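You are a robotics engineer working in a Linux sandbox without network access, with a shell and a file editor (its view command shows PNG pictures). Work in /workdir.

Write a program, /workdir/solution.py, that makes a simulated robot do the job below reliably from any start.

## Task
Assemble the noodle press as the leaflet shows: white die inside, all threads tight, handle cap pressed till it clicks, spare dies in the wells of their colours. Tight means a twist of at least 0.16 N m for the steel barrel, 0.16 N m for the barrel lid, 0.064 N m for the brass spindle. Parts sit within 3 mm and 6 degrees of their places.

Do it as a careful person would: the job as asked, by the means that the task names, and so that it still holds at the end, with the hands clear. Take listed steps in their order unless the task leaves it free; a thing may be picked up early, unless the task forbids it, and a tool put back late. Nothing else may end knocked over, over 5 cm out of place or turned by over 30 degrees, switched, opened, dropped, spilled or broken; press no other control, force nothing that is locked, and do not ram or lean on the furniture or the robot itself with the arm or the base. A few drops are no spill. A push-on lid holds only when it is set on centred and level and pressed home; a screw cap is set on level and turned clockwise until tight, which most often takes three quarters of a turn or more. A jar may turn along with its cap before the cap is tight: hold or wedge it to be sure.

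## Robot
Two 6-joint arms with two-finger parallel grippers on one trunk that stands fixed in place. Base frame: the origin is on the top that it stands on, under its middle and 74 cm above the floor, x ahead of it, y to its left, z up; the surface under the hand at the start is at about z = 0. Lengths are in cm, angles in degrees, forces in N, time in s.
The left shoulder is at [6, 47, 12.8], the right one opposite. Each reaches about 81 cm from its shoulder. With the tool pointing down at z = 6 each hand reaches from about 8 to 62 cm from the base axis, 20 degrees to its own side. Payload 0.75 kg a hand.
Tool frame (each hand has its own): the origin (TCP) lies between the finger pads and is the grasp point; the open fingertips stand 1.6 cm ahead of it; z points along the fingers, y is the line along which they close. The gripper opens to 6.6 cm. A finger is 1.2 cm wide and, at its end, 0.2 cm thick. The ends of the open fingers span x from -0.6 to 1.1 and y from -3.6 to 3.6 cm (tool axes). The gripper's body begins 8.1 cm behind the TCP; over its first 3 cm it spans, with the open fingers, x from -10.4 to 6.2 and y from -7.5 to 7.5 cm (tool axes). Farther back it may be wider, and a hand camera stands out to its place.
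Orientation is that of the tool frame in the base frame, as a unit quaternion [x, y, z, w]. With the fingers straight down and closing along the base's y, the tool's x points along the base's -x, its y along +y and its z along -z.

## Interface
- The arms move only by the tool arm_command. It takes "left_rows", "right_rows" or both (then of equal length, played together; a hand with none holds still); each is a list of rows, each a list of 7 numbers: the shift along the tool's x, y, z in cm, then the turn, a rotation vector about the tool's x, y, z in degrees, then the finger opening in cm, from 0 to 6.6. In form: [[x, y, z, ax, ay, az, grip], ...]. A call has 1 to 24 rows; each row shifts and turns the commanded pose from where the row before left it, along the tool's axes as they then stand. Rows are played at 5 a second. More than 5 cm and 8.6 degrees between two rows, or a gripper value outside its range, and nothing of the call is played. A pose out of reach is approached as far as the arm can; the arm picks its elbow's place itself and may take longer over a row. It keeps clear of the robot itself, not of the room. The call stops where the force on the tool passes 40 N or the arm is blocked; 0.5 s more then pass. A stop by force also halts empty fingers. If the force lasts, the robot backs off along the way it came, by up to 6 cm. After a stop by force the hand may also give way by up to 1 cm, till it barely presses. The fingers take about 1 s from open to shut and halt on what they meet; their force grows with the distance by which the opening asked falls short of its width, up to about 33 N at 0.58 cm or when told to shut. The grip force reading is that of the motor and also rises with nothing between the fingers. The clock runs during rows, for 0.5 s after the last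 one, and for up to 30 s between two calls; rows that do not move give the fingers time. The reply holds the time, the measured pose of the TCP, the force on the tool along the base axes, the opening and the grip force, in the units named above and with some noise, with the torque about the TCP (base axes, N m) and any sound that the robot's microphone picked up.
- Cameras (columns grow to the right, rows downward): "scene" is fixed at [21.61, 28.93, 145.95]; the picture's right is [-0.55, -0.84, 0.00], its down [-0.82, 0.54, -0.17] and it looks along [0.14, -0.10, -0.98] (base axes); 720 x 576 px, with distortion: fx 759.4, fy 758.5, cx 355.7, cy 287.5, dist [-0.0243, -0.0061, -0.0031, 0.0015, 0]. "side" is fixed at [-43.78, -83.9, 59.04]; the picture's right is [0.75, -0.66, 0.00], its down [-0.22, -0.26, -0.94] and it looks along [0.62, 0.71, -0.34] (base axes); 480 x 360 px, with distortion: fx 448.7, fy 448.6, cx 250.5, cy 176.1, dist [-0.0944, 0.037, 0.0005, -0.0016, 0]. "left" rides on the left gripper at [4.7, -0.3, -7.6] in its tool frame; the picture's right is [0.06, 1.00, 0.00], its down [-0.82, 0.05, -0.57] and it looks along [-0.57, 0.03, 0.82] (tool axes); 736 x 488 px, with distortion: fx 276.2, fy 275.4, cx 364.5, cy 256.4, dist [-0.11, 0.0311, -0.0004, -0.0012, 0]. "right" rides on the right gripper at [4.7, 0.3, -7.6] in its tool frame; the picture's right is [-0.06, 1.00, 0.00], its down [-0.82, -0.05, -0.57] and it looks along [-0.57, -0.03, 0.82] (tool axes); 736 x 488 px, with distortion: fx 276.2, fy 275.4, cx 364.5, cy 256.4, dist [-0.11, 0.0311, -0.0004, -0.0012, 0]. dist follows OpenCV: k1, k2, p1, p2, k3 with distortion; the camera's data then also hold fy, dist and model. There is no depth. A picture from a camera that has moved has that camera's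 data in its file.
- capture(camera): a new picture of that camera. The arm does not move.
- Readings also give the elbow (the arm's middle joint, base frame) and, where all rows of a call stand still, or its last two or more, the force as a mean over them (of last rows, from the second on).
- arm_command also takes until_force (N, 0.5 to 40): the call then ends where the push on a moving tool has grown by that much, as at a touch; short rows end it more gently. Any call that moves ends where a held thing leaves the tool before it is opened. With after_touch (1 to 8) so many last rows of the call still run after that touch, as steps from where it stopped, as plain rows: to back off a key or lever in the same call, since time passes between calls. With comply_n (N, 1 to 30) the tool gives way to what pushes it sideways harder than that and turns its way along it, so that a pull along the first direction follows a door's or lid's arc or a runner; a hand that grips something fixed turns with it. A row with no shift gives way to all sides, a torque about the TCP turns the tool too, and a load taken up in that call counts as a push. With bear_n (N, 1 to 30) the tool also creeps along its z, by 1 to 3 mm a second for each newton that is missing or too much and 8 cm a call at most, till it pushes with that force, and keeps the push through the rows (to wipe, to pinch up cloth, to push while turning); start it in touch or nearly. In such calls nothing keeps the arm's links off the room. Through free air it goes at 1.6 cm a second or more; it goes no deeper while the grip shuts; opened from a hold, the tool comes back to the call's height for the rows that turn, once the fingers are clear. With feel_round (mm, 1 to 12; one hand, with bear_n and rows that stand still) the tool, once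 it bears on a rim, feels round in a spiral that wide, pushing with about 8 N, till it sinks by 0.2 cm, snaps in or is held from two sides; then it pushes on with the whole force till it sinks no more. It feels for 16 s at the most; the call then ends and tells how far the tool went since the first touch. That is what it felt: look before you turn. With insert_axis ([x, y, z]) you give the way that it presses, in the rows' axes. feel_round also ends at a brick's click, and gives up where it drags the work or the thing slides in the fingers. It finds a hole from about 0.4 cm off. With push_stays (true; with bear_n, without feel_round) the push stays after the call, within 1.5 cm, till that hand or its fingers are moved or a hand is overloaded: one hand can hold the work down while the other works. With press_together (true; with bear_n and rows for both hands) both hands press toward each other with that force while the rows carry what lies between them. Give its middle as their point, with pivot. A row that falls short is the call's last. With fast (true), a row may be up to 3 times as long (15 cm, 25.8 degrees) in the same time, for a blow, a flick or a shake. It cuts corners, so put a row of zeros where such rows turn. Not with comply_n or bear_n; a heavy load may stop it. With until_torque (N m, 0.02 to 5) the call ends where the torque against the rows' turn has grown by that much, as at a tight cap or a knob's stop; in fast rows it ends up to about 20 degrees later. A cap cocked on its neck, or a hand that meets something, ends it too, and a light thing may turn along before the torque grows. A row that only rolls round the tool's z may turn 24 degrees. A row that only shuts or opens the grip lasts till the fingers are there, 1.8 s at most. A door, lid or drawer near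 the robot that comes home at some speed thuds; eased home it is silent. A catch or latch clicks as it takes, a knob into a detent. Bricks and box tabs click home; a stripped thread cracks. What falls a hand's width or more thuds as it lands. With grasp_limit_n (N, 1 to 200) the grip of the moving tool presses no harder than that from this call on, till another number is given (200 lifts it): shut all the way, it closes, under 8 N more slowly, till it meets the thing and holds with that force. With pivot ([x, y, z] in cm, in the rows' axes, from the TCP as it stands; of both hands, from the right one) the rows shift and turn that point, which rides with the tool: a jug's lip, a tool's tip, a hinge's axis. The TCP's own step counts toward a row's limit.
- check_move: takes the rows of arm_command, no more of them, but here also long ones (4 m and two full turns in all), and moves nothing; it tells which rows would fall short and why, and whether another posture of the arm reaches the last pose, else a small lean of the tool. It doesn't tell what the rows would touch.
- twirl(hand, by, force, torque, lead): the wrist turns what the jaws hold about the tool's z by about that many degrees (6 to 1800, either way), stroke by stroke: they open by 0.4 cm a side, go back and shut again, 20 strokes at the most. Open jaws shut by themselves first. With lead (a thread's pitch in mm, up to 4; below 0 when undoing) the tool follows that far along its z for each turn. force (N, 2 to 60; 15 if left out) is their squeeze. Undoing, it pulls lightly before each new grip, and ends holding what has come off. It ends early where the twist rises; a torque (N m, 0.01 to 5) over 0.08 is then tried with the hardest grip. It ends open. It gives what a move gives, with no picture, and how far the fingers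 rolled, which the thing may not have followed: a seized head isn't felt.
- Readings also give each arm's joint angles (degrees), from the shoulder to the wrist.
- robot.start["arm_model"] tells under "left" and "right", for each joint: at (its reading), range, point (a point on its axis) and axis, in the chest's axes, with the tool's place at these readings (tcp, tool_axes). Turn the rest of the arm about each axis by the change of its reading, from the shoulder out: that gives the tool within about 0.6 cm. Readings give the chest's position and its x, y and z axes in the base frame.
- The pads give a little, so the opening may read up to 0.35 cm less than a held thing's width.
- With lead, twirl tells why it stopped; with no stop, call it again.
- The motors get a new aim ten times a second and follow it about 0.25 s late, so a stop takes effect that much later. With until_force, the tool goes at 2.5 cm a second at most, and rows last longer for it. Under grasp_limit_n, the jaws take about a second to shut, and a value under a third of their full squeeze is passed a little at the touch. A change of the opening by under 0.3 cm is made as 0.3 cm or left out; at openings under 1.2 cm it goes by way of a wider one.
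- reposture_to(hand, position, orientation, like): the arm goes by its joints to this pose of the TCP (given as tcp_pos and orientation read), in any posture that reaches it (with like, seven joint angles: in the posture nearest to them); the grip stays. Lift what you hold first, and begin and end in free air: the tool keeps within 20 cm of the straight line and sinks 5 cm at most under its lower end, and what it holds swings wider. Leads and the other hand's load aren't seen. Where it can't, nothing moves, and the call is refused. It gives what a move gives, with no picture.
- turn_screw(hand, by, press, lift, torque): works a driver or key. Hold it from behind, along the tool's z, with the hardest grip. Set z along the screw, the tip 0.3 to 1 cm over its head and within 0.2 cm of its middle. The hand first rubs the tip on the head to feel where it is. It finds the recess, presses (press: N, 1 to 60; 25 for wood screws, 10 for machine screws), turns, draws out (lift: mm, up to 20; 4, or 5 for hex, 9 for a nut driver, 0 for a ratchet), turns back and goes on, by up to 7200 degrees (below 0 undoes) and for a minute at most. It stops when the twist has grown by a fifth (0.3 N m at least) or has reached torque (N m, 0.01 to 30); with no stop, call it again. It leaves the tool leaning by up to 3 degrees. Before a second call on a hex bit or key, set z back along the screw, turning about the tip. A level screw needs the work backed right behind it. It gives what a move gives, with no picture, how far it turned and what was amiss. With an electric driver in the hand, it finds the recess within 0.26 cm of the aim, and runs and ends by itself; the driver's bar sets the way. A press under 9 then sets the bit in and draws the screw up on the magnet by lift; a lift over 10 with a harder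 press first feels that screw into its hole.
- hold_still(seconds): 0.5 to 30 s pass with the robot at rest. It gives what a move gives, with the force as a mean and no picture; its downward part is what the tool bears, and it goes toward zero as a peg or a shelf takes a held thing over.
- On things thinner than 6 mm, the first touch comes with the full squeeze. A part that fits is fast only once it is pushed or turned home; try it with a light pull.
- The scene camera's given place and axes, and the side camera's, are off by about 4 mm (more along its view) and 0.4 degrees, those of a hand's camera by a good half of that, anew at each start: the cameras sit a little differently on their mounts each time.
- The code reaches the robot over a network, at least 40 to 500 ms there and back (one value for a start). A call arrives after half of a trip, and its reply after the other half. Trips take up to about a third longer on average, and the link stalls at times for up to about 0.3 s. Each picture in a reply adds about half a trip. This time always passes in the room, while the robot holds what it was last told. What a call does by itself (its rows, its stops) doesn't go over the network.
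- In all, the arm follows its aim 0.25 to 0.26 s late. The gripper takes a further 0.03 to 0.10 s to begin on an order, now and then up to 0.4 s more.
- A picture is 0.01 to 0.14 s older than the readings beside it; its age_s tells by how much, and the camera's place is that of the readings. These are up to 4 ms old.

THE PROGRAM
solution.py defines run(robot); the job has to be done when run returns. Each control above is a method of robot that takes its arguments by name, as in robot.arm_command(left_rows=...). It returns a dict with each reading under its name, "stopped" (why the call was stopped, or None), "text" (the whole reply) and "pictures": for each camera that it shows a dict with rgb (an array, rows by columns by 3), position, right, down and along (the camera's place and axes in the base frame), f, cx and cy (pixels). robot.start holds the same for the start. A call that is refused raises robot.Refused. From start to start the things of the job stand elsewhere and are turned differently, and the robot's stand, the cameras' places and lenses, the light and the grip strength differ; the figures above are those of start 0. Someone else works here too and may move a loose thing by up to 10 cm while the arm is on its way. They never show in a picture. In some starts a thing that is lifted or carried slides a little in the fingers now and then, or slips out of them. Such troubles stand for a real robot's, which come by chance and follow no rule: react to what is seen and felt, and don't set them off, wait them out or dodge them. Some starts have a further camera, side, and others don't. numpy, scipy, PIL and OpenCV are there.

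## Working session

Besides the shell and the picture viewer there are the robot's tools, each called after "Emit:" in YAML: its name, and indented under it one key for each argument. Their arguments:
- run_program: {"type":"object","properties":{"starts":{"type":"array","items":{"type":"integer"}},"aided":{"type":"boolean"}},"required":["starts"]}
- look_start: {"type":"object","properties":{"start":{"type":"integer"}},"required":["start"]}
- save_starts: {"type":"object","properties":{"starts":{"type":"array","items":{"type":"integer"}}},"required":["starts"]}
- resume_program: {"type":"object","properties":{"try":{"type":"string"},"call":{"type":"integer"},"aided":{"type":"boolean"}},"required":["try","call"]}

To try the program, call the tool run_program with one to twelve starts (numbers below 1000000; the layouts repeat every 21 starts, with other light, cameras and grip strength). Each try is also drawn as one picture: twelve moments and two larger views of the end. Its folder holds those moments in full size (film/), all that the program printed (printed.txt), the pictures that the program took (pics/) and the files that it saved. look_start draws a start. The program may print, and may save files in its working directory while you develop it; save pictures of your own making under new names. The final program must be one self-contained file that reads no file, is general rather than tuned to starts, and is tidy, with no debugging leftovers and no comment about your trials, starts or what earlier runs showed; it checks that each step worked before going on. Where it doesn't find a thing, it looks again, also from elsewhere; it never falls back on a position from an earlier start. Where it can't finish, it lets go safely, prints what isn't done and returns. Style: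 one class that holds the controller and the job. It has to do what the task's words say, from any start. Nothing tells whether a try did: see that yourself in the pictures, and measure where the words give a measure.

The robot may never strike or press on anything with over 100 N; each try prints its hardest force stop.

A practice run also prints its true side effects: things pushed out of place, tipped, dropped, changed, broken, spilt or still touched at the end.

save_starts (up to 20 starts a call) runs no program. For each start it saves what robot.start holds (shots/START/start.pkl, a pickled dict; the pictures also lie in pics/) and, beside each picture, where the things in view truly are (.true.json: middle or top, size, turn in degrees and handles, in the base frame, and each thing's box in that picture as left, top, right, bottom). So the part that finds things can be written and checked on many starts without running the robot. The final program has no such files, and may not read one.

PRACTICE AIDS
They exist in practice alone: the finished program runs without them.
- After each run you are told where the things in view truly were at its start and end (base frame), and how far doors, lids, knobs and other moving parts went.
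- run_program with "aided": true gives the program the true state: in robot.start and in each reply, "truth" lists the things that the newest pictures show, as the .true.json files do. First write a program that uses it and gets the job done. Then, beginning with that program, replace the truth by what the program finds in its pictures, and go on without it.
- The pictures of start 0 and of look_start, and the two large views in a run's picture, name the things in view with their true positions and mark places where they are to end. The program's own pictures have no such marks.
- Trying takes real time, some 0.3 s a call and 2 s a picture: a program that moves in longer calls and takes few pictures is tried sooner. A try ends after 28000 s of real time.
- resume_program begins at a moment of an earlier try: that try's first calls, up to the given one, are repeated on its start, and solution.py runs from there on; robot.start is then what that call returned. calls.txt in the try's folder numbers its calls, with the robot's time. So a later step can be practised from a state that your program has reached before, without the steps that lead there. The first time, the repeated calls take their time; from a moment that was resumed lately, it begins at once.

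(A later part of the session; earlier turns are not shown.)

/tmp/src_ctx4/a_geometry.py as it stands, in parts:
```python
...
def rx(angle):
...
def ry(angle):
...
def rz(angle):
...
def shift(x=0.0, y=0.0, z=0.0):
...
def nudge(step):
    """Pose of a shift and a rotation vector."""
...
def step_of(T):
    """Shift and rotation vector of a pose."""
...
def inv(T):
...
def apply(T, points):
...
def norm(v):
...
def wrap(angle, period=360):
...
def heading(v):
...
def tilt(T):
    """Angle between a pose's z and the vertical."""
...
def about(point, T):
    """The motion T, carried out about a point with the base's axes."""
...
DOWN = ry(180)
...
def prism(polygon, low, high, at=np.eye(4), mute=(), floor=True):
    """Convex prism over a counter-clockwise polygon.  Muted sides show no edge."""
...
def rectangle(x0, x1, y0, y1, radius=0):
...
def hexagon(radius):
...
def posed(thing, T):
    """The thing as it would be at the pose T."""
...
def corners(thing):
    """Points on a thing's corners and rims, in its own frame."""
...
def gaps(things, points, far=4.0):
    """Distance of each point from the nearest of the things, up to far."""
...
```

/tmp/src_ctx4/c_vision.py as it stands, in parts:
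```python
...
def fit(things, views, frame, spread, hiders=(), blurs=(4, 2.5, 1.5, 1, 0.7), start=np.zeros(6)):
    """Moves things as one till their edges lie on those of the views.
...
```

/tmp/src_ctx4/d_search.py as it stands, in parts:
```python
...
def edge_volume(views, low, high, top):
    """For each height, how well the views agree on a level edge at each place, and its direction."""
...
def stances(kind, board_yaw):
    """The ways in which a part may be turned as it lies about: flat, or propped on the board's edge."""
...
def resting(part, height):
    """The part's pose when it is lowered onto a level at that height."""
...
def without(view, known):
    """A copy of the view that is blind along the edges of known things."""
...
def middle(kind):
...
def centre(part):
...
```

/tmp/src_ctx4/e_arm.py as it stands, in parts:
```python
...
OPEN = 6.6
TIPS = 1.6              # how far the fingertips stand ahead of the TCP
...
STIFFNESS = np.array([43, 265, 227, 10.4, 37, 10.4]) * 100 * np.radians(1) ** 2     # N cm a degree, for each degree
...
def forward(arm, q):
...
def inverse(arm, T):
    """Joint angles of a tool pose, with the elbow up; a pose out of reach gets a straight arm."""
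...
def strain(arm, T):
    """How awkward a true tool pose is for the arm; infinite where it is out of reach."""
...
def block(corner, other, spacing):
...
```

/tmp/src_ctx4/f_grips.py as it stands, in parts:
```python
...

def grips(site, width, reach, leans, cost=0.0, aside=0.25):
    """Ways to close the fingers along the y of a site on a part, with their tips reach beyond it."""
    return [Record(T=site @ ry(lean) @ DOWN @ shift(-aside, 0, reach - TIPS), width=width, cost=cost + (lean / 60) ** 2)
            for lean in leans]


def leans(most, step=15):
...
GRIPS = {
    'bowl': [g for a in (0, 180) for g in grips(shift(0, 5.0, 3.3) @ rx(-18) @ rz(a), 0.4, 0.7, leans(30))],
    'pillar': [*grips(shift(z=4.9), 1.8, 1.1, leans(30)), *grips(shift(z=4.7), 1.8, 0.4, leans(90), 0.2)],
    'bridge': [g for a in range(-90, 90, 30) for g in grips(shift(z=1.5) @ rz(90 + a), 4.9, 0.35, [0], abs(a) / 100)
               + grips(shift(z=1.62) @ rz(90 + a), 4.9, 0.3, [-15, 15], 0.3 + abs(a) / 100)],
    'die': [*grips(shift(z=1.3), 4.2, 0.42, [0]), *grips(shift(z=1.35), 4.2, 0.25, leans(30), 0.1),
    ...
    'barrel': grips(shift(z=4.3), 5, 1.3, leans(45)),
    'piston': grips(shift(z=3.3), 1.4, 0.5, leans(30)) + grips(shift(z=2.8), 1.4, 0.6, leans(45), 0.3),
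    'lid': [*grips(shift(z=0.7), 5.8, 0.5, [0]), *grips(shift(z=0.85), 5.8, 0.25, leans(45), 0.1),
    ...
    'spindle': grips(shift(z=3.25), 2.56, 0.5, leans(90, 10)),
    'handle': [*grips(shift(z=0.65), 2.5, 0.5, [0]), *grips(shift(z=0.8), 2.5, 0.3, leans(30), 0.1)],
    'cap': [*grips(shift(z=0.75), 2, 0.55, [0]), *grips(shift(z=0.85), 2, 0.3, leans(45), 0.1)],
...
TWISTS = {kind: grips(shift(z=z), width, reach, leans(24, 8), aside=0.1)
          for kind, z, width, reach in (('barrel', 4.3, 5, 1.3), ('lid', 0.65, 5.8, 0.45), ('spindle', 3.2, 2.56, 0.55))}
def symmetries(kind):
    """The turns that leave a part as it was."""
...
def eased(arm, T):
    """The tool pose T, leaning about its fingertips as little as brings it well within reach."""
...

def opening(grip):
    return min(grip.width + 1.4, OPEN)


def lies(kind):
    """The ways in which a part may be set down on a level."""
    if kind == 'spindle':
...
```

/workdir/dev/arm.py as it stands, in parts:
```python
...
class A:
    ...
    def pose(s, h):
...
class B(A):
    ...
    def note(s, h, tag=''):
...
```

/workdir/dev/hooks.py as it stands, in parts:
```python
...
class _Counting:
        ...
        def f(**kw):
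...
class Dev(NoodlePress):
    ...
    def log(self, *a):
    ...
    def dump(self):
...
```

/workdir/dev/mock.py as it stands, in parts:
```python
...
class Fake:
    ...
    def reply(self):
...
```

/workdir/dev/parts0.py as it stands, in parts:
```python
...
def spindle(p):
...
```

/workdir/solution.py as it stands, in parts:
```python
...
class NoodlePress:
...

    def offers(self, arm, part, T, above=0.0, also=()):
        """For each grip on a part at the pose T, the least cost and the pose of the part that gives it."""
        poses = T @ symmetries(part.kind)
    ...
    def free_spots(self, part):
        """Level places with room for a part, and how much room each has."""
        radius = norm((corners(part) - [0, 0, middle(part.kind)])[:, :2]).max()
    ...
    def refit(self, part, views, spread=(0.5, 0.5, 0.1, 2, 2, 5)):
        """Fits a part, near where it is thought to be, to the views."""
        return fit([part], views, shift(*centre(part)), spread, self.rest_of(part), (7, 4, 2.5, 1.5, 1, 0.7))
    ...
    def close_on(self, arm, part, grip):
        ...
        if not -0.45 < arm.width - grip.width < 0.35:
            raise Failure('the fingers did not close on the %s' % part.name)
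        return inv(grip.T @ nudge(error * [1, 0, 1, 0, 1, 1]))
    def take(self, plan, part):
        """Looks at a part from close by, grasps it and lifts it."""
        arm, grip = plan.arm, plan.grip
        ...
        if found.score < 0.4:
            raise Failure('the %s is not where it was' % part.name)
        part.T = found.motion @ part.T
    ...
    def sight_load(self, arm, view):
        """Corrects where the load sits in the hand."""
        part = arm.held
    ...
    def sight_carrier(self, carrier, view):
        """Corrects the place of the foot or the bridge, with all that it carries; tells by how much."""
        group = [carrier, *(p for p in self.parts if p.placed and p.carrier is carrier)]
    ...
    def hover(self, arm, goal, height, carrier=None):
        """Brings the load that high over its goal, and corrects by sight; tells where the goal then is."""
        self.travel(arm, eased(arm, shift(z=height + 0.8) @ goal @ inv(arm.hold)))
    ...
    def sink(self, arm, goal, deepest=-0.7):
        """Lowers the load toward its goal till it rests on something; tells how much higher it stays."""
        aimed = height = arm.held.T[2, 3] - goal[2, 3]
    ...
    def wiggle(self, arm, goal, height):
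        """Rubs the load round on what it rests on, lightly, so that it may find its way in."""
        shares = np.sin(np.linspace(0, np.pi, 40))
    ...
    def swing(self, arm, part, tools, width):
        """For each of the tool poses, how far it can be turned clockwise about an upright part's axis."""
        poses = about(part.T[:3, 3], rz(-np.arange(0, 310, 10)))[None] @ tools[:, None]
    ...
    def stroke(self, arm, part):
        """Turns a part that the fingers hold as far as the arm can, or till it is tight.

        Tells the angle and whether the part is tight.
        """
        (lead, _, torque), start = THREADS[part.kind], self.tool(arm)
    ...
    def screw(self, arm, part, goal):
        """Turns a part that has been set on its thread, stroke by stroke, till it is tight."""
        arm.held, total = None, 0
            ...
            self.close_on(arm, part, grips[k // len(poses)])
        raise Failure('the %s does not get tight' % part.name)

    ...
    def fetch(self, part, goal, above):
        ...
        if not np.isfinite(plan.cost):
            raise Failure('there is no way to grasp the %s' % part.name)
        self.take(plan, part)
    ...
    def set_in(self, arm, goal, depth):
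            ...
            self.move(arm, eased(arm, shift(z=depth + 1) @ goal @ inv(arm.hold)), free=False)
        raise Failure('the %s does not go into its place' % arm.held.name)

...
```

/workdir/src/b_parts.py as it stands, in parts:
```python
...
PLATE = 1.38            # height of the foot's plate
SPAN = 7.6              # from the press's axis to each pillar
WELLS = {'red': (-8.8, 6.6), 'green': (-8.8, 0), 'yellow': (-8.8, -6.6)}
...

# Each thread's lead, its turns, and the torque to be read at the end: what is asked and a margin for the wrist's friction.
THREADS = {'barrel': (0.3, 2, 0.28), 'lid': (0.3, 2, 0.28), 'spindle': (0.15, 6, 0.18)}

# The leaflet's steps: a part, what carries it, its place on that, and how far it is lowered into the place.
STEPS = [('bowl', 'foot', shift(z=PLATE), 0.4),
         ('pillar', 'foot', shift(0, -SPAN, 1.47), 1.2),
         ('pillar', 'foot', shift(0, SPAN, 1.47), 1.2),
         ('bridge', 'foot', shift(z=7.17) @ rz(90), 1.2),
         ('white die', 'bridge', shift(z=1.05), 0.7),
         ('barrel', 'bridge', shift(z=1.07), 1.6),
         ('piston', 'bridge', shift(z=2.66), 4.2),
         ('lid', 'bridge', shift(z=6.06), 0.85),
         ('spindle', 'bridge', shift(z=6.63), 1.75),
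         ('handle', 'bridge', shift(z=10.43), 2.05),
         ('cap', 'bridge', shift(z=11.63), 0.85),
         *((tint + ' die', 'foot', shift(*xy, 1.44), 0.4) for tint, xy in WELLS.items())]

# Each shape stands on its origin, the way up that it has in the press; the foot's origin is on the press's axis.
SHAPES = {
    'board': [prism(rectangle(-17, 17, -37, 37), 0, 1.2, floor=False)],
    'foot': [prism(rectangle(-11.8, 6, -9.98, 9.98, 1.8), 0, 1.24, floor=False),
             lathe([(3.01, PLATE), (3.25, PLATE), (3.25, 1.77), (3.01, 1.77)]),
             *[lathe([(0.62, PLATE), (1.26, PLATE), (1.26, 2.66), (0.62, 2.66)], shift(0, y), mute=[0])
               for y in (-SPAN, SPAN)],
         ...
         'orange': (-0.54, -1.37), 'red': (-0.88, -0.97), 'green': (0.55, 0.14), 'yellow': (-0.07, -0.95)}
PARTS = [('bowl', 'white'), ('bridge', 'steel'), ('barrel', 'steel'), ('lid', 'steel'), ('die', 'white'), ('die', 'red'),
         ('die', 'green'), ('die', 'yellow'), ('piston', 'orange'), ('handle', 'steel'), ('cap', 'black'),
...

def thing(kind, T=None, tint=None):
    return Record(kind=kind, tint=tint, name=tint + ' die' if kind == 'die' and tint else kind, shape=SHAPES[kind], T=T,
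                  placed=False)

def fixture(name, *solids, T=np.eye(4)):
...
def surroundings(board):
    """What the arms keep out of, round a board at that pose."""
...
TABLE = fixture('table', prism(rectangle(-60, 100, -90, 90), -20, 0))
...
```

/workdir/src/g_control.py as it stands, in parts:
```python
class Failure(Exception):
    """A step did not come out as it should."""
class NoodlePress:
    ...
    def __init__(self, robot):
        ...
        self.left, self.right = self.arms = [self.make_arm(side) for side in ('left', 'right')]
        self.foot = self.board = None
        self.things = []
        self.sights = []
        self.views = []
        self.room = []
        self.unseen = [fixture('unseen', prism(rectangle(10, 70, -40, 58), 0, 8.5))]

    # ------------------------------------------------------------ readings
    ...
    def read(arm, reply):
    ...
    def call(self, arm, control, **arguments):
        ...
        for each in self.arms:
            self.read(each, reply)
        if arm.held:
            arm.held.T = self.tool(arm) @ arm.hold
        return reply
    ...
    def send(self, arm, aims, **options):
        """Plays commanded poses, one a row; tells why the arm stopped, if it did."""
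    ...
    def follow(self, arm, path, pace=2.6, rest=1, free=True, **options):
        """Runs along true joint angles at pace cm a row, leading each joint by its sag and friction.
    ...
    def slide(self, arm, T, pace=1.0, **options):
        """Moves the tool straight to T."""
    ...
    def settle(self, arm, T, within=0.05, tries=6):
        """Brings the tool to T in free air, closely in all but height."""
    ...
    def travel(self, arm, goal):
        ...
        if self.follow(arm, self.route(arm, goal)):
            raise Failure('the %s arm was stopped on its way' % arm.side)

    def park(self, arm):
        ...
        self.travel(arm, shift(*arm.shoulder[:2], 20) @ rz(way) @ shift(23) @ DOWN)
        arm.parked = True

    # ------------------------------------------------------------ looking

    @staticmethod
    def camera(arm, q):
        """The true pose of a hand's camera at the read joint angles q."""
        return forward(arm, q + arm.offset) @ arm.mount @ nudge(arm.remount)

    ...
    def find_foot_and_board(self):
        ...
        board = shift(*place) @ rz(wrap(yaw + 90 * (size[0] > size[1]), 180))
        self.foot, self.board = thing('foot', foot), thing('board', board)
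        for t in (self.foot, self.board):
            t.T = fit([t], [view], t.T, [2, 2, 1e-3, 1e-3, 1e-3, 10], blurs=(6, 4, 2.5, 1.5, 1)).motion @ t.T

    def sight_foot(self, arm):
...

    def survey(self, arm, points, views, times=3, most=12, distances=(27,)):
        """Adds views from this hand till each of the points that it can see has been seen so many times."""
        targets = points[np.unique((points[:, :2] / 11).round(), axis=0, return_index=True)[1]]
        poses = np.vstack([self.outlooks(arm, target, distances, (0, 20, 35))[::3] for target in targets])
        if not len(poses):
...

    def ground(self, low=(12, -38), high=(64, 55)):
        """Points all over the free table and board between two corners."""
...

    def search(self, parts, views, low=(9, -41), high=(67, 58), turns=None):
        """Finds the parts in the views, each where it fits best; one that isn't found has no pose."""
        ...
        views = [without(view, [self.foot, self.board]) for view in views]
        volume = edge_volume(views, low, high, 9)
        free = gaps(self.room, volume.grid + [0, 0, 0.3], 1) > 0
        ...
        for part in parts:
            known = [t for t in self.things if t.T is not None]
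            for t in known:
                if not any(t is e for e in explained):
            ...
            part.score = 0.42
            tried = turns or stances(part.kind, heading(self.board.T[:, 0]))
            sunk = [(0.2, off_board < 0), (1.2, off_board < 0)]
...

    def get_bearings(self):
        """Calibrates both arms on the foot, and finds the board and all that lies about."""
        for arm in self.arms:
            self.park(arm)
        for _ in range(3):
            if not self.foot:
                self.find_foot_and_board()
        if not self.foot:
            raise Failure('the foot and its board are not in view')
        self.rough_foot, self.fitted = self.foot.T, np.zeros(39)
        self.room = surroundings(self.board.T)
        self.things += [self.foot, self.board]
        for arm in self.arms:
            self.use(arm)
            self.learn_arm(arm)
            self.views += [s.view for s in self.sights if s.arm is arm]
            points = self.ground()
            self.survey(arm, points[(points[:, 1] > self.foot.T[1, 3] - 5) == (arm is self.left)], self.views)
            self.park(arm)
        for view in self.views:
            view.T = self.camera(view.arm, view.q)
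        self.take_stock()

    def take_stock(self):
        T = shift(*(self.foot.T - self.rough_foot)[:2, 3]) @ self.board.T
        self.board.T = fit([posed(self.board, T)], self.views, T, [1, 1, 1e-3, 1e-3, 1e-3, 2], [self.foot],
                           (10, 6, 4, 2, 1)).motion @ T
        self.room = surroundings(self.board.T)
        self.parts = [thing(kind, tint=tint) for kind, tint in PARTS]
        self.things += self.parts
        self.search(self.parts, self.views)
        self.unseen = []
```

View /workdir/out/m.png

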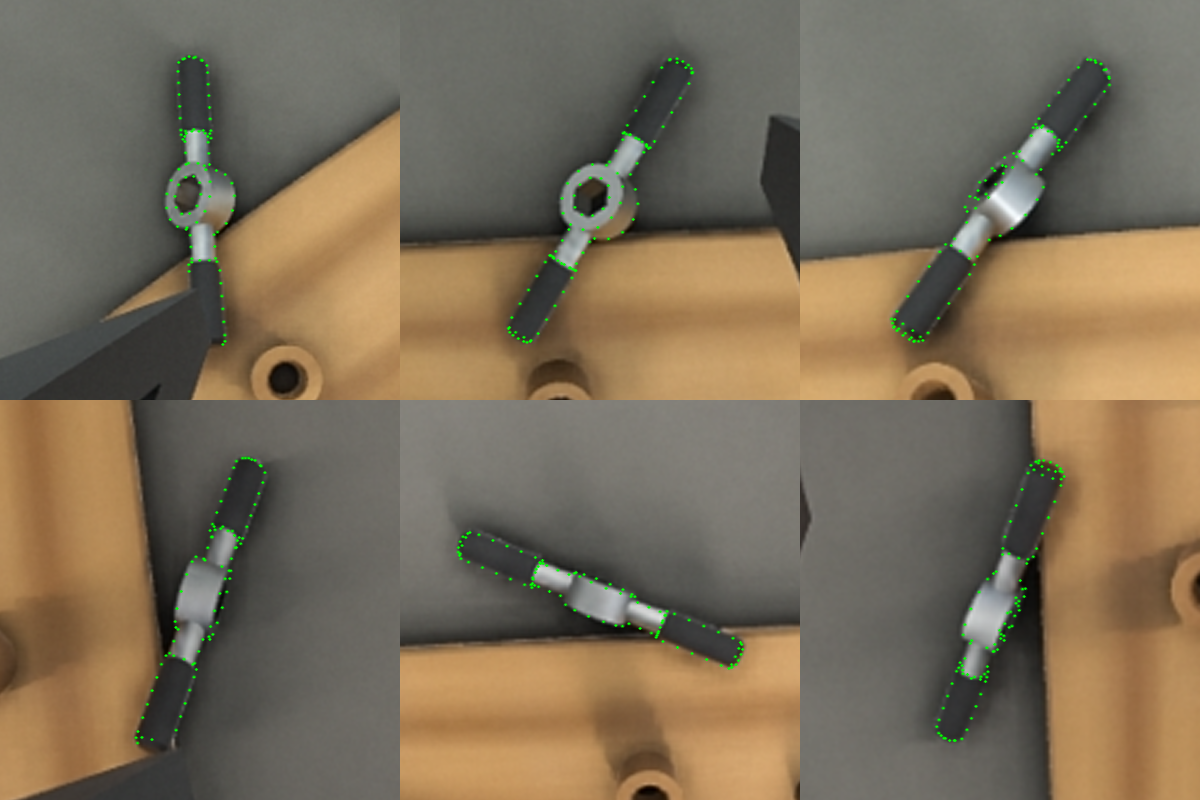

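```bash
cd /workdir && python3 - <<'E'
p='/workdir/src/b_parts.py'; s=open(p).read()
a=s.index("# Each thread's lead"); b=s.index("# Each shape stands")
s=s[:a]+'''# Each thread's lead, its turns, and the torque to be read at the end: what is asked and a margin for the wrist's friction.
THREADS = {'barrel': (0.3, 2, 0.28), 'lid': (0.3, 2, 0.28), 'spindle': (0.15, 6, 0.18)}

# The leaflet's steps: a part and its colour, what carries it and its place on that,
# how much higher than that place it is set on, and how far it has to be lowered for that.
STEPS = [('bowl', 'white', 'foot', shift(z=PLATE), 0, 0.4),
         ('pillar', 'steel', 'foot', shift(0, -SPAN, 1.47), 0, 1.2),
         ('pillar', 'steel', 'foot', shift(0, SPAN, 1.47), 0, 1.2),
         ('bridge', 'steel', 'foot', shift(z=7.17) @ rz(90), 0, 1.2),
         ('die', 'white', 'bridge', shift(z=1.05), 0, 0.7),
         ('barrel', 'steel', 'bridge', shift(z=1.07), 0.6, 1),
         ('piston', 'orange', 'bridge', shift(z=2.66), 0.9, 3.3),
         ('lid', 'steel', 'bridge', shift(z=6.06), 0.6, 0.3),
         ('spindle', 'brass', 'bridge', shift(z=6.63), 0.9, 0.85),
         ('handle', 'steel', 'bridge', shift(z=10.43), 0, 2.05),
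         ('cap', 'black', 'bridge', shift(z=11.63), 0.2, 0.65),
         *(('die', tint, 'foot', shift(*xy, 1.44), 0, 0.4) for tint, xy in WELLS.items())]

'''+s[b:]
a=s.index("PARTS = ["); b=s.index("ROUND = ")
s=s[:a]+"PLAINEST_FIRST = ('bowl', 'bridge', 'barrel', 'lid', 'die', 'piston', 'handle', 'cap', 'spindle', 'holder', 'pillar')\n"+s[b:]
s=s.replace('''def thing(kind, T=None, tint=None):
    return Record(kind=kind, tint=tint, name=tint + ' die' if kind == 'die' and tint else kind, shape=SHAPES[kind], T=T,
                  placed=False)''','''def thing(kind, T=None, tint=None, **more):
    name = tint + ' die' if kind == 'die' and tint else kind
    return Record(kind=kind, tint=tint, name=name, shape=SHAPES[kind], T=T, **more)''')
open(p,'w').write(s)

p='/workdir/src/f_grips.py'; s=open(p).read()
s=s.replace('''def grips(site, width, reach, leans, cost=0.0, aside=0.25):
    """Ways to close the fingers along the y of a site on a part, with their tips reach beyond it."""
    return [Record(T=site @ ry(lean) @ DOWN @ shift(-aside, 0, reach - TIPS), width=width, cost=cost + (lean / 60) ** 2)
            for lean in leans]''','''def grips(site, width, reach, leans, cost=0.0, aside=0.25, spare=1.4, firm=True):
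    """Ways to close the fingers along the y of a site on a part, with their tips reach beyond it."""
    return [Record(T=site @ ry(lean) @ DOWN @ shift(-aside, 0, reach - TIPS), width=width, cost=cost + (lean / 60) ** 2,
                   opening=min(width + spare, OPEN), firm=firm) for lean in leans]''')
s=s.replace("""    'piston': grips(shift(z=3.3), 1.4, 0.5, leans(30)) + grips(shift(z=2.8), 1.4, 0.6, leans(45), 0.3),""",
"""    'piston': grips(shift(z=3.3), 1.4, 0.5, leans(30, 10), spare=0.9) + grips(shift(z=2.8), 1.4, 0.6, leans(45), 0.3),""")
s=s.replace("""    'handle': [*grips(shift(z=0.65), 2.5, 0.5, [0]), *grips(shift(z=0.8), 2.5, 0.3, leans(30), 0.1)],""",
"""    'handle': [*grips(shift(z=0.65), 2.5, 0.5, [0]), *grips(shift(z=0.8), 2.5, 0.3, leans(30), 0.1),
               *(g for x, roll in product((-3.3, 3.3), (30, 45, 60, -30, -45, -60))
                 for g in grips(shift(x, 0, 0.6) @ rx(roll), 1.14, 0.4, [0], 0.5, firm=False))],""")
a=s.index("def opening(grip):"); b=s.index("def lies(kind):")
s=s[:a]+s[b:]
s=s.replace('''def lies(kind):
    """The ways in which a part may be set down on a level."""''','''def tippings(part):
    """How a part may be tipped as it is set down: a handle that was found on its hub's rim drops flat from there."""
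    if part.kind == 'handle' and tilt(part.T) > 20:
        return [about((0, -1.25 * side, 0), rx(35 * side)) for side in (-1, 1)]
    return [np.eye(4)]


def lies(kind):
    """The ways in which a part may lie on a level."""''')
open(p,'w').write(s)

p='/workdir/src/g_control.py'; s=open(p).read()
s=s.replace('''        self.foot = self.board = None
        self.things = []
        self.sights = []
        self.views = []
        self.room = []
        self.unseen = [fixture('unseen', prism(rectangle(10, 70, -40, 58), 0, 8.5))]
''','''        self.foot, self.board = thing('foot'), thing('board')
        self.parts = [thing(kind, None, tint, carrier=carrier, place=place, rest=rest, depth=depth, set_on=False, done=False)
                      for kind, tint, carrier, place, rest, depth in STEPS]
        self.things = [self.foot, self.board, *self.parts, *(thing('holder', None, 'wood') for _ in range(3))]
        for part in self.parts:
            part.carrier = self.named(part.carrier)
        self.room, self.unseen, self.sights, self.heard = [], [ANYTHING], [], ''

    def named(self, name):
        return next(t for t in self.things if t.name == name)

    def other(self, arm):
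        return self.right if arm is self.left else self.left

    def rest_of(self, *but):
        return [t for t in self.things if t.T is not None and not any(t is b for b in but)]
''')
s=s.replace('''            self.read(each, reply)
        if arm.held:''','''            self.read(each, reply)
        self.heard += str(reply.get('heard') or '')
        if arm.held:''')
s=s.replace('''        arm.parked = True

''','''        arm.parked = True

    def use(self, arm):
        if not self.other(arm).parked:
            self.park(self.other(arm))
        arm.parked = False

''')
s=s.replace('''        self.foot, self.board = thing('foot', foot), thing('board', board)
        for t in (self.foot, self.board):
            t.T = fit([t], [view], t.T, [2, 2, 1e-3, 1e-3, 1e-3, 10], blurs=(6, 4, 2.5, 1.5, 1)).motion @ t.T
''','''        for t, T in ((self.foot, foot), (self.board, board)):
            t.T = fit([posed(t, T)], [view], T, [2, 2, 1e-3, 1e-3, 1e-3, 10], blurs=(6, 4, 2.5, 1.5, 1)).motion @ T
''')
s=s.replace("def ground(self, low=(12, -38), high=(64, 55)):","def ground(self, low, high):")
a=s.index("    def search(self"); b=s.index("        volume = edge_volume")
s=s[:a]+'''    def search(self, parts, views, low, high):
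        """Finds the parts in the views, each where it fits best; one that isn't found has no pose."""
        for part in parts:
            part.T = None
        views = [without(view, [self.foot, self.board]) for view in views]
'''+s[b:]
s=s.replace("volume = edge_volume(views, low, high, 9)","volume = edge_volume(views, low - 3, high + 3, 9)")
s=s.replace("            known = [t for t in self.things if t.T is not None]\n","            known = self.rest_of()\n")
s=s.replace("tried = turns or stances(","tried = stances(")
a=s.index("    def get_bearings(self):")
s=s[:a]+'''    def get_bearings(self):
        """Calibrates both arms on the foot, and finds the board and all that lies about."""
        for arm in self.arms:
            self.park(arm)
        for _ in range(3):
            if self.foot.T is None:
                self.find_foot_and_board()
        if self.foot.T is None:
            raise Failure('the foot and its board are not in view')
        self.rough_foot, self.fitted = self.foot.T, np.zeros(39)
        self.room, views = surroundings(self.board.T), []
        for arm in self.arms:
            self.use(arm)
            self.learn_arm(arm)
            views += [s.view for s in self.sights if s.arm is arm]
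            self.survey(arm, self.ground(*WORK_AREA), views)
        for view in views:
            view.T = self.camera(view.arm, view.q)
        T = shift(*(self.foot.T - self.rough_foot)[:2, 3]) @ self.board.T
        self.board.T = fit([posed(self.board, T)], views, T, [1, 1, 1e-3, 1e-3, 1e-3, 2], [self.foot],
                           (10, 6, 4, 2, 1)).motion @ T
        self.room = surroundings(self.board.T)
        self.search([t for kind in PLAINEST_FIRST for t in self.things if t.kind == kind], views, *WORK_AREA)
        self.unseen = []

    def find(self, part, near=None):
        """Looks for a part: round a point, if one is given, and then everywhere, twice."""
        areas = [] if near is None else [np.clip([near[:2] - r, near[:2] + r], *WORK_AREA) for r in (5, 14)]
        part.T, self.unseen = None, [ANYTHING]
        for (low, high), distance in zip([*areas, WORK_AREA, WORK_AREA], (20, 24, 27, 22)[-len(areas) - 2:]):
            views = []
            for arm in sorted(self.arms, key=lambda arm: arm.parked):
                self.survey(arm, self.ground(low, high), views, distance)
            self.search([part], views, low, high)
            self.note('find', part.name, len(views), part.score, part.T is not None and (centre(part), tilt(part.T)))
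            if part.T is not None:
                self.unseen = []
                return
        raise Failure('the %s is not to be found' % part.name)
'''
s=s.replace('''    def survey(self, arm, points, views, times=3, most=12, distances=(27,)):
        """Adds views from this hand till each of the points that it can see has been seen so many times."""
        targets''','''    def survey(self, arm, points, views, distance=27, times=3, most=12):
        """Adds views from this hand till each of the points on its side has been seen so many times."""
        points = points[(points[:, 1] > self.foot.T[1, 3] - 5) == (arm is self.left)]
        if not len(points):
            return
        self.use(arm)
        targets''')
s=s.replace("self.outlooks(arm, target, distances, (0, 20, 35))[::3]","self.outlooks(arm, target, [distance], (0, 20, 35))[::3]")
open(p,'w').write(s)
p='/workdir/src/b_parts.py'; s=open(p).read()
s+='''WORK_AREA = np.array([(12, -38), (64, 55)])
ANYTHING = fixture('whatever may lie about', prism(rectangle(10, 70, -40, 58), 0, 8.5))
'''
open(p,'w').write(s)
E
cat > src/h_job.py <<'E'

    # ------------------------------------------------------------ planning

    def offers(self, arm, part, T, above=0.0, also=(), final=False):
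        """For each grip on a part at the pose T, the least cost and the pose of the part that gives it."""
        poses = T @ symmetries(part.kind)
        obstacles = [*self.obstacles(arm, part, other_arm=False), *also]
        costs, chosen = [], []
        for grip in GRIPS[part.kind]:
            tools = poses @ grip.T
            cost = strain(arm, tools) + strain(arm, shift(z=above) @ tools) + (tilt(tools @ DOWN) / 60) ** 2
            if final and part.kind in THREADS:
                cost += strain(arm, poses @ rz(-40) @ grip.T) / 4
            tried = np.flatnonzero((cost < 4) & (tools[:, 2, 2] < 0.1) & (grip.firm or not final))
            room = np.full(len(cost), -1.0)
            if len(tried):
                q = inverse(arm, np.vstack([tools[tried], tools[tried] @ shift(z=-3)]))
                room[tried] = self.clearance(arm, q, grip.opening, obstacles).reshape(2, -1).min(0)
            cost = np.where(room > 0.03, cost + 0.6 * np.maximum(1 - room / 0.6, 0) ** 2, np.inf)
            costs.append(cost.min() + grip.cost / 2)
            chosen.append(poses[cost.argmin()])
        return np.array(costs), chosen

    def placings(self, part, also=()):
        """For each arm that may mount a part, its offers at the part's place.  The left arm builds the press itself."""
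        goal = part.carrier.T if part.carrier.done else self.foot.T @ part.carrier.place
        goal = shift(z=part.rest) @ goal @ part.place
        return [(arm, *self.offers(arm, part, goal, part.depth + 0.4, also, final=True))
                for arm in (self.arms if part.tint in WELLS else [self.left])]

    def direct(self, part):
        """The cheapest way to carry a part to its place in one grip."""
        best = Record(cost=np.inf)
        for arm, places, ends in self.placings(part):
            picks, starts = self.offers(arm, part, part.T)
            k = (picks + places).argmin()
            if picks[k] + places[k] < best.cost:
                best = Record(cost=picks[k] + places[k], arm=arm, grip=GRIPS[part.kind][k], start=starts[k], goal=ends[k])
        return best

    def free_spots(self, part, also):
        """Level places with room for a part, and how much room each has."""
        radius = norm((corners(part) - [0, 0, middle(part.kind) * (part.kind in ('pillar', 'spindle'))])
                      [:, :3 if part.kind in ('pillar', 'spindle') else 2]).max()
        spots = block((8, -26, 0), (50, 42, 0), 2)
        inside = -np.max(np.abs(apply(inv(self.board.T), spots)[:, :2]) - [17, 37], 1)
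        spots[:, 2] = np.where(inside > 0, 1.2, 0)
        others = [t for t in self.obstacles(self.left, part, self.board, other_arm=False) if t is not TABLE]
        room = np.min([gaps([*others, *also], spots + [0, 0, z], 12) for z in (0.5, 3)], 0) - radius
        good = (room > 1.2) & (np.abs(inside) > radius + 0.5)
        return spots[good], room[good]

    def relay(self, part, also=()):
        """The cheapest way to set a part down where it can be carried to its place in one grip."""
        best = Record(cost=np.inf)
        spots, room = self.free_spots(part, also)
        picks = [(arm, *self.offers(arm, part, part.T)) for arm in self.arms]
        for (first, pick, starts), (second, place, _) in product(picks, self.placings(part, also)):
            if pick.min() + place.min() >= best.cost:
                continue
            far = np.max([norm(spots[:, :2] - arm.shoulder[:2]) for arm in (first, second)], 0)
            rank = np.abs(far - 40) / 6 + norm(spots - part.T[:3, 3]) / 60 - np.minimum(room, 5) / 2
            for tried in range(min(16, len(spots))):
                if best.cost < pick.min() + place.min() + 0.15 * tried:
                    break
                spot = spots[rank.argmin()]
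                rank[norm(spots - spot) < 4] += 10
                for R, tipping in product(lies(part.kind), tippings(part)):
                    T = shift(*spot[:2]) @ resting(thing(part.kind, R @ shift(z=-middle(part.kind))), spot[2])
                    drops, ends = self.offers(first, part, T @ tipping, 1)
                    k = (pick + drops).argmin()
                    if pick[k] + drops[k] + place.min() < best.cost:
                        cost = pick[k] + drops[k] + (self.offers(second, part, T, 0, also)[0] + place).min()
                        if cost < best.cost:
                            best = Record(cost=cost, arm=first, grip=GRIPS[part.kind][k], start=starts[k], goal=ends[k], lie=T)
        return best

    # ------------------------------------------------------------ handling

    def refit(self, part, views, spread):
        """Fits a part, near where it is thought to be, to the views."""
        return fit([part], views, shift(*centre(part)), spread, self.rest_of(part), (7, 4, 2.5, 1.5, 1, 0.7))

    def move(self, arm, T, **options):
        stop = self.slide(arm, T, **options)
        if stop:
            raise Failure('the %s arm was %s' % (arm.side, stop))

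    def close_on(self, arm, part, grip):
        """Goes in from the pose in front of a grip and shuts the fingers on the part; tells where it then sits in the hand."""
        tool = part.T @ grip.T
        self.move(arm, tool @ shift(z=-2))
        self.settle(arm, tool @ shift(z=-2), 0.1)
        self.move(arm, tool, pace=0.6, free=False)
        if norm((tool - self.tool(arm))[:3, 3]) > 0.25:
            self.move(arm, tool, free=False)
        if norm((tool - self.tool(arm))[:3, 3]) > 0.6:
            raise Failure('the fingers do not get round the %s' % part.name)
        self.set_grip(arm, 0)
        error = step_of(inv(tool) @ self.tool(arm))
        self.note('grip', part.name, arm.width - grip.width, error)
        if not -0.45 < arm.width - grip.width < 0.35:
            raise Failure('the fingers did not close on the %s' % part.name)
        return inv(grip.T @ nudge(error * [1, 0, 1, 0, 1, 1]))

    def take(self, plan, part):
        """Looks at a part from close by, grasps it and lifts it."""
        arm, grip = plan.arm, plan.grip
        self.use(arm)
        part.T, arm.grip = plan.start, grip.opening
        self.travel(arm, eased(arm, part.T @ grip.T @ shift(z=-5)))
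        found = self.refit(part, [self.look(arm)], (0.5, 0.5, 0.1, 2, 2, 5))
        self.note('take', part.name, arm.side, 'lean', tilt(part.T @ grip.T @ DOWN), found.score, found.count, found.step)
        if found.score < 0.42:
            raise Failure('the %s is not where it was' % part.name)
        part.T = arm.source = found.motion @ part.T
        arm.hold, arm.held = self.close_on(arm, part, grip), part
        self.move(arm, eased(arm, shift(z=3) @ self.tool(arm)))

    def sight_load(self, arm, view):
        """Corrects where the load sits in the hand."""
        part = arm.held
        part.T = self.tool(arm) @ arm.hold
        starts = [(0, 0, 0), (0.35, 0, 0), (-0.35, 0, 0), (0, 0.35, 0), (0, -0.35, 0), (0, 0, 8), (0, 0, -8)]
        fits = [fit([part], [view], self.tool(arm) @ shift(z=1), [0.2, 0.05, 0.15, 1, 4, 1.5], (), (4, 2.5, 1.5, 1, 0.7, 0.6),
                    (x, 0, z, 0, pitch, 0)) for x, z, pitch in starts]
        found = max(fits, key=lambda f: f.score - 0.1 * norm(f.step[:3]) - 0.005 * norm(f.step[3:]))
        self.note('load', found.score, found.count, found.step)
        part.T = found.motion @ part.T
        arm.hold = inv(self.tool(arm)) @ part.T

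    def sight_carrier(self, carrier, views):
        """Corrects the place of the foot or the bridge, with all that it carries; tells by how much."""
        group = [carrier, *(p for p in self.parts if p.done and p.carrier is carrier)]
        found = fit(group, views, carrier.T, [0.25, 0.25, 0.03, 0.1, 0.1, 1], self.rest_of(*group))
        self.note('carrier', carrier.name, found.score, found.count, found.step)
        if found.score < 0.45 or found.count < 60:
            return np.eye(4)
        motion = carrier.T @ nudge(found.step * [1, 1, 0, 0, 0, 1]) @ inv(carrier.T)
        for t in group:
            t.T = motion @ t.T
        return motion

    def hover(self, arm, goal, height, carrier=None):
        """Brings the load that high over its goal, and corrects by sight; tells where the goal then is."""
        self.travel(arm, eased(arm, shift(z=height + 0.8) @ goal @ inv(arm.hold)))
        view = self.look(arm)
        self.sight_load(arm, view)
        if carrier:
            goal = self.sight_carrier(carrier, [view]) @ goal
        tool = shift(z=height) @ goal @ inv(arm.hold)
        if not np.isfinite(strain(arm, tool)):
            raise Failure('the %s has slid in the fingers' % arm.held.name)
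        self.move(arm, tool, pace=0.5)
        self.settle(arm, tool)
        self.note('over', step_of(inv(goal) @ arm.held.T), 'lean', tilt(tool @ DOWN))
        return goal

    def sink(self, arm, goal, deepest=-0.7):
        """Lowers the load toward its goal till it rests on something; tells how much higher it stays."""
        aimed = height = arm.held.T[2, 3] - goal[2, 3]
        while aimed > deepest:
            aimed, before = max(aimed - 0.3, deepest), height
            self.move(arm, shift(z=aimed) @ goal @ inv(arm.hold), pace=0.2, free=False)
            height = arm.held.T[2, 3] - goal[2, 3]
            self.note('sink', aimed, step_of(inv(goal) @ arm.held.T), arm.force)
            if height > aimed + 0.35 and height > before - 0.12:
                break
        return height

    def wiggle(self, arm, goal, height):
        """Rubs the load round on what it rests on, lightly, so that it may find its way in."""
        shares = np.sin(np.linspace(0, np.pi, 40))
        poses = [shift(z=height - 0.4) @ goal @ shift(*apply(rz(28 * k), [0.22 * share, 0, 0]))
                 @ rz(8 * share * np.sin(k / 3) * (arm.held.kind == 'handle')) for k, share in enumerate(shares)]
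        if self.follow(arm, inverse(arm, np.array(poses) @ inv(arm.hold)), pace=0.12, free=False):
            raise Failure('the %s arm was stopped' % arm.side)

    def set_in(self, arm, goal):
        """Lowers the load into its place."""
        part = arm.held
        for _ in range(3):
            goal = self.hover(arm, goal, part.depth + 0.4, part.carrier)
            deepest = 0 if part.kind == 'piston' else -0.7
            height = self.sink(arm, goal, deepest)
            if height > 0.3:
                self.wiggle(arm, goal, height)
                height = self.sink(arm, goal, deepest)
            self.note('in', height)
            if height <= 0.3:
                return
            self.move(arm, eased(arm, shift(z=part.depth + 1) @ goal @ inv(arm.hold)), free=False)
        raise Failure('the %s does not go into its place' % part.name)

    def let_go(self, arm, width):
        self.move(arm, self.tool(arm), free=False)
        arm.held = None
        self.set_grip(arm, width)
        self.move(arm, eased(arm, self.tool(arm) @ shift(z=-4.5)))

    def put_down(self, arm, goal):
        self.hover(arm, goal, 0.5)
        self.sink(arm, goal)
        self.let_go(arm, min(arm.width + 1.6, OPEN))

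    def shift_over(self, plan, part):
        """Carries a part to a place from which it is easier to mount."""
        self.note('relay', plan.cost, plan.arm.side, plan.goal[:3, 3])
        self.take(plan, part)
        self.put_down(plan.arm, plan.goal)
        part.T = shift(*(part.T - plan.goal)[:2, 3]) @ plan.lie

    # ------------------------------------------------------------ threads

    def swing(self, arm, part, tools, width):
        """For each of the tool poses, how far it can be turned clockwise about an upright part's axis."""
        poses = about(part.T[:3, 3], rz(-np.arange(0, 310, 10)))[None] @ tools[:, None]
        q = inverse(arm, poses)
        good = np.isfinite(strain(arm, poses))
        good[:, 1:] &= np.abs(np.diff(q, axis=1)).max(2) < 30
        good = np.cumprod(good, 1) > 0
        if good.any():
            good[good] = self.clearance(arm, q[good], width, self.obstacles(arm, part)) > 0
        return 10 * (np.cumprod(good, 1).sum(1) - 1)

    def stroke(self, arm, part):
        """Turns a part that the fingers hold as far as the arm can, or till it is tight.

        Tells the angle and whether the part is tight.
        """
        (lead, _, torque), start = THREADS[part.kind], self.tool(arm)
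        span = self.swing(arm, part, start[None], arm.width)[0]
        self.note('stroke', span, 'lean', tilt(start @ DOWN), arm.q)

        def turn_to(goal, **options):
            angles = np.linspace(angle, goal, int(abs(goal - angle) / 3) + 2)
            poses = np.array([shift(z=-0.2 - lead * a / 360) @ about(part.T[:3, 3], rz(-a)) @ start for a in angles])
            stop = self.follow(arm, inverse(arm, poses), pace=1.5, free=False, **options)
            if stop and 'torque' not in stop:
                raise Failure('the %s arm was %s' % (arm.side, stop))
            turned = goal + wrap(heading(start[:, 1]) - heading(self.tool(arm)[:, 1]) - goal, 360)
            self.note('tw', goal, turned, 'miss', arm.miss[5], 'z', self.tool(arm)[2, 3], arm.torque, arm.width)
            return turned if stop else goal, bool(stop)

        angle, careful, tight = 0, 0, False
        while angle < span and not tight:
            if careful:
                angle, careful = turn_to(angle + (1.5 if arm.torque[2] > 0.6 * torque else 2.5))[0], careful - 1
            else:
                angle, stopped = turn_to(min(angle + 85, span), until_torque=0.1)
                careful = 3 * stopped
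            if arm.torque[2] > 0.1:
                careful = 3
            tight = arm.torque[2] >= torque
        part.T = shift(z=-lead * angle / 360) @ part.T
        return angle, tight

    def screw(self, arm, part):
        """Turns a part that has been set on its thread, stroke by stroke, till it is tight."""
        choice, total, tight = TWISTS[part.kind], 0, False
        while not tight:
            if total > 360 * THREADS[part.kind][1] + 700:
                raise Failure('the %s does not get tight' % part.name)
            if not arm.held:
                seat = part.carrier.T @ part.place
                poses = shift(z=max(part.T[2, 3] - seat[2, 3], 0)) @ seat @ symmetries(part.kind)
                tools = np.vstack([poses @ grip.T for grip in choice])
                k = (self.swing(arm, part, tools, choice[0].opening) - 2 * tilt(tools @ DOWN)).argmax()
                part.T, arm.grip = poses[k % len(poses)], choice[0].opening
                self.travel(arm, eased(arm, tools[k] @ shift(z=-4.5)))
                self.close_on(arm, part, choice[k // len(poses)])
            arm.held = None
            angle, tight = self.stroke(arm, part)
            total += max(angle, 10)
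            self.let_go(arm, choice[0].opening)
        self.note('tight', total)

    # ------------------------------------------------------------ handle and cap

    def hexagon_turn(self, spindle):
        """The least turn from the bridge's direction at which the handle fits the spindle's hexagon."""
        views = self.inspect(self.left, apply(spindle.T, [0, 0, 4.4]), 3)
        level = shift(*spindle.T[:3, 3]) @ rz(heading(spindle.carrier.T[:, 0]))
        fits = {a: fit([thing('hexagon', level @ rz(a))], views, level @ shift(z=4.4), [0.1, 0.1, 0.1, 0.3, 0.3, 3],
                       blurs=(1.5, 1, 0.7, 0.6)) for a in range(-30, 30, 6)}
        best = max(fits, key=lambda a: fits[a].score)
        self.note('hex', np.array([f.score for f in fits.values()]), best, fits[best].step)
        return rz(wrap(best + fits[best].step[5], 60))

    def press_home(self, arm, cap):
        """Bears on the cap with the shut fingertips, ever harder, till it clicks.

        The press stands loose on its pillars, so the joints are led on to keep the tips right over its axis.
        """
        top = shift(*apply(cap.carrier.T @ cap.place, [0, 0, 1.5 + cap.rest]))
        tools = np.array([top @ rz(a) @ rx(lean) @ DOWN @ shift(-0.3, 0, -TIPS)
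                          for a in range(0, 360, 15) for lean in leans(40, 5)])
        tool = tools[(strain(arm, shift(z=1.5) @ tools) + (tilt(tools @ DOWN) / 30) ** 2).argmin()]
        self.travel(arm, eased(arm, shift(z=3) @ tool))
        self.set_grip(arm, 0)
        self.move(arm, shift(z=0.7) @ tool)
        self.settle(arm, shift(z=0.7) @ tool)
        self.move(arm, shift(z=-0.2) @ tool, pace=0.3, free=False)
        aim, stop = inverse(arm.nominal, arm.aim), None
        for _ in range(24):
            q, height = arm.q + arm.offset, (self.tool(arm) - tool)[2, 3]
            self.note('press', step_of(inv(top) @ self.tool(arm) @ inv(tool) @ top), arm.force, self.heard)
            if self.heard or stop or arm.force[2] > 34 or height < -0.8:
                break
            lever = (apply(forward(arm, q + 0.1 * np.eye(6)), [0, 0, TIPS]) - apply(self.tool(arm), [0, 0, TIPS]))[:, 2] / 0.1
            aim += 0.8 * (inverse(arm, shift(z=height) @ tool) - q) - 2.2 * lever / STIFFNESS
            stop = self.send(arm, [forward(arm.nominal, aim)] * 2)
        self.move(arm, shift(z=height) @ tool, free=False)
        self.move(arm, eased(arm, shift(z=3) @ tool))
        if not self.heard:
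            raise Failure('the cap does not click')

    # ------------------------------------------------------------ the job

    def sits(self, part, views, higher=0.0):
        """Whether the views show a part in its place, or at most so much higher."""
        self.sight_carrier(part.carrier, views)
        seat = part.carrier.T @ part.place
        fits = [self.refit(posed(part, shift(z=z) @ seat), views, (0.3, 0.3, 0.2, 3, 3, 3), part) for z in {0, higher}]
        found = max(fits, key=lambda f: f.score)
        self.note('sits', part.name, found.score, found.count, found.step)
        return found.score > 0.42 and norm(found.step[:2]) < 0.27 and abs(found.step[2]) < 0.27 and norm(found.step[3:]) < 4.5

    def check(self, arm, part, higher=0.0):
        """Looks whether a part is in its place; in doubt, from three more sides."""
        return self.sits(part, [self.look(arm)], higher) or self.sits(
            part, self.inspect(arm, centre(posed(part, part.carrier.T @ part.place)), 3), higher)

    def clear_the_way(self):
        """Moves the parts that the press would shut in while they can still be reached."""
        press = []
        for part in self.parts:
            if part.T is not None and not part.set_on and press:
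                now, then = (min(self.offers(arm, part, part.T, 0, also)[0].min() for arm in self.arms) for also in ((), press))
                if then > now + 0.8:
                    plan = self.relay(part, press)
                    if np.isfinite(plan.cost):
                        self.at_hand = part
                        self.shift_over(plan, part)
            carrier = self.foot.T @ part.carrier.place
            press.append(posed(part, carrier @ part.place))

    def bring(self, part):
        """Sets a part onto its place, by way of another place if no grip serves both ends well; tells with which arm."""
        if part.kind == 'handle':
            part.place = shift(*part.place[:3, 3]) @ self.hexagon_turn(self.named('spindle'))
        plan = self.direct(part)
        self.note('direct', part.name, plan.cost)
        if plan.cost > 1.6:
            relay = self.relay(part)
            if relay.cost + 0.3 < plan.cost:
                self.shift_over(relay, part)
                plan = self.direct(part)
        if not np.isfinite(plan.cost):
            raise Failure('there is no way to grasp the %s' % part.name)
        self.take(plan, part)
        self.heard = ''
        self.set_in(plan.arm, plan.goal)
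        part.set_on = True
        if part.kind not in THREADS:
            self.let_go(plan.arm, plan.grip.opening)
        return plan.arm

    def mount(self, part):
        """Does one step of the leaflet, and checks it."""
        self.at_hand = part
        if part.T is None:
            self.find(part)
        arm = self.left if part.set_on else self.bring(part)
        self.use(arm)
        if part.kind in THREADS:
            self.screw(arm, part)
        if part.kind == 'cap' and not self.heard:
            if not self.check(arm, part, part.rest):
                raise Failure('the cap is not on the spindle')
            self.press_home(arm, part)
            self.set_grip(arm, 4)
        if not self.check(arm, part):
            raise Failure('the %s does not sit in its place' % part.name)
        part.T, part.done = part.carrier.T @ part.place, True

    def free_hands(self):
        """Puts back what a hand still holds, or else opens it and draws it back."""
        for arm in self.arms:
            if arm.held and arm.width > 0.15 and not arm.held.set_on:
                try:
                    self.put_down(arm, arm.source)
                except Failure as trouble:
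                    print('While putting back: %s.' % trouble)
            if arm.held or arm.grip < 0.1:
                arm.held = None
                self.set_grip(arm, min(arm.width + 1.4, OPEN))
            if not arm.parked:
                self.slide(arm, eased(arm, self.tool(arm) @ shift(z=-3)), free=False)

    def recover(self):
        """After a trouble, frees the hands and finds out where the part at hand is."""
        part = self.at_hand
        self.free_hands()
        if part.set_on:
            part.set_on = self.check(self.left, part, part.rest)
        if not part.set_on:
            self.find(part, None if part.T is None else centre(part))

    def assemble(self):
        """Does the job, takes the hands clear, and tells what isn't done."""
        try:
            self.get_bearings()
            troubles = 0
            while not all(part.done for part in self.parts):
                try:
                    if not self.parts[0].set_on:
                        self.clear_the_way()
                    self.mount(next(part for part in self.parts if not part.done))
                except Failure as trouble:
                    troubles += 1
                    print('Trouble: %s.' % trouble)
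                    self.note('TROUBLE', trouble)
                    if troubles > 12:
                        raise
                    self.recover()
        except (Failure, self.robot.Refused) as trouble:
            print('Giving up: %s.' % trouble)
            self.free_hands()
        for arm in sorted(self.arms, key=lambda arm: arm.parked):
            self.park(arm)
        undone = [part.name for part in self.parts if not part.done]
        print('Not done: %s.' % ', '.join(undone) if undone else 'The press is assembled.')
E
python3 - <<'E'
p='/workdir/src/h_job.py'; s=open(p).read()
s=s.replace('''    def refit(self, part, views, spread):
        """Fits a part, near where it is thought to be, to the views."""
        return fit([part], views, shift(*centre(part)), spread, self.rest_of(part), (7, 4, 2.5, 1.5, 1, 0.7))
''','''    def refit(self, part, T, views, spread):
        """Fits a part, from the pose T on, to the views."""
        there = posed(part, T)
        return fit([there], views, shift(*centre(there)), spread, self.rest_of(part), (7, 4, 2.5, 1.5, 1, 0.7))
''')
s=s.replace("self.refit(part, [self.look(arm)], (0.5","self.refit(part, part.T, [self.look(arm)], (0.5")
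s=s.replace("self.refit(posed(part, shift(z=z) @ seat), views, (0.3, 0.3, 0.2, 3, 3, 3), part)","self.refit(part, shift(z=z) @ seat, views, (0.3, 0.3, 0.2, 3, 3, 3))")
s=s.replace('''        goal = part.carrier.T if part.carrier.done else self.foot.T @ part.carrier.place
        goal = shift(z=part.rest) @ goal @ part.place
''','''        goal = shift(z=part.rest) @ self.seat(part)
''')
s=s.replace('''    def offers(self''','''    def seat(self, part):
        """The pose that a part has in the finished press."""
        if part is self.foot or part.done:
            return part.T
        return self.seat(part.carrier) @ part.place

    def offers(self''',1)
s=s.replace('''                seat = part.carrier.T @ part.place
                poses''','''                seat = self.seat(part)
                poses''')
s=s.replace("apply(cap.carrier.T @ cap.place, [0","apply(self.seat(cap), [0")
s=s.replace('''        seat = part.carrier.T @ part.place
        fits = [self.refit(part, shift(z=z) @ seat, views''','''        fits = [self.refit(part, shift(z=z) @ self.seat(part), views''')
s=s.replace("centre(posed(part, part.carrier.T @ part.place))","centre(posed(part, self.seat(part)))")
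s=s.replace('''            carrier = self.foot.T @ part.carrier.place
            press.append(posed(part, carrier @ part.place))''','''            press.append(posed(part, self.seat(part)))''')
s=s.replace("part.T, part.done = part.carrier.T @ part.place, True","part.T, part.done = self.seat(part), True")
s=s.replace('''        radius = norm((corners(part) - [0, 0, middle(part.kind) * (part.kind in ('pillar', 'spindle'))])
                      [:, :3 if part.kind in ('pillar', 'spindle') else 2]).max()
''','''        radius = norm(apply(lies(part.kind), corners(part) - [0, 0, middle(part.kind)])[..., :2]).max()
''')
open(p,'w').write(s)
E
cat > dev/full.py <<'E'
def run(robot):
    d = Dev(robot); d.tag = 'job'
    try: d.assemble()
    except Exception: d.log(_tb.format_exc()); print('CRASH')
    finally:
        d.dump(); print('real %.0f robot %.0f calls %d' % (_time.time() - d.t0, d.now, d.ncall))
E
cat dev/build.py
```

```text
"""build.py [dev-script]: joins src/*.py (and, for development, the hooks and a script) into solution.py"""
import sys, glob
src = ''.join(open(f).read() for f in sorted(glob.glob('/workdir/src/*.py')))
if len(sys.argv) > 1:
    src += open('/workdir/dev/hooks.py').read() + open(sys.argv[1]).read()
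open('/workdir/solution.py', 'w').write(src)
compile(src, 'solution.py', 'exec')
```

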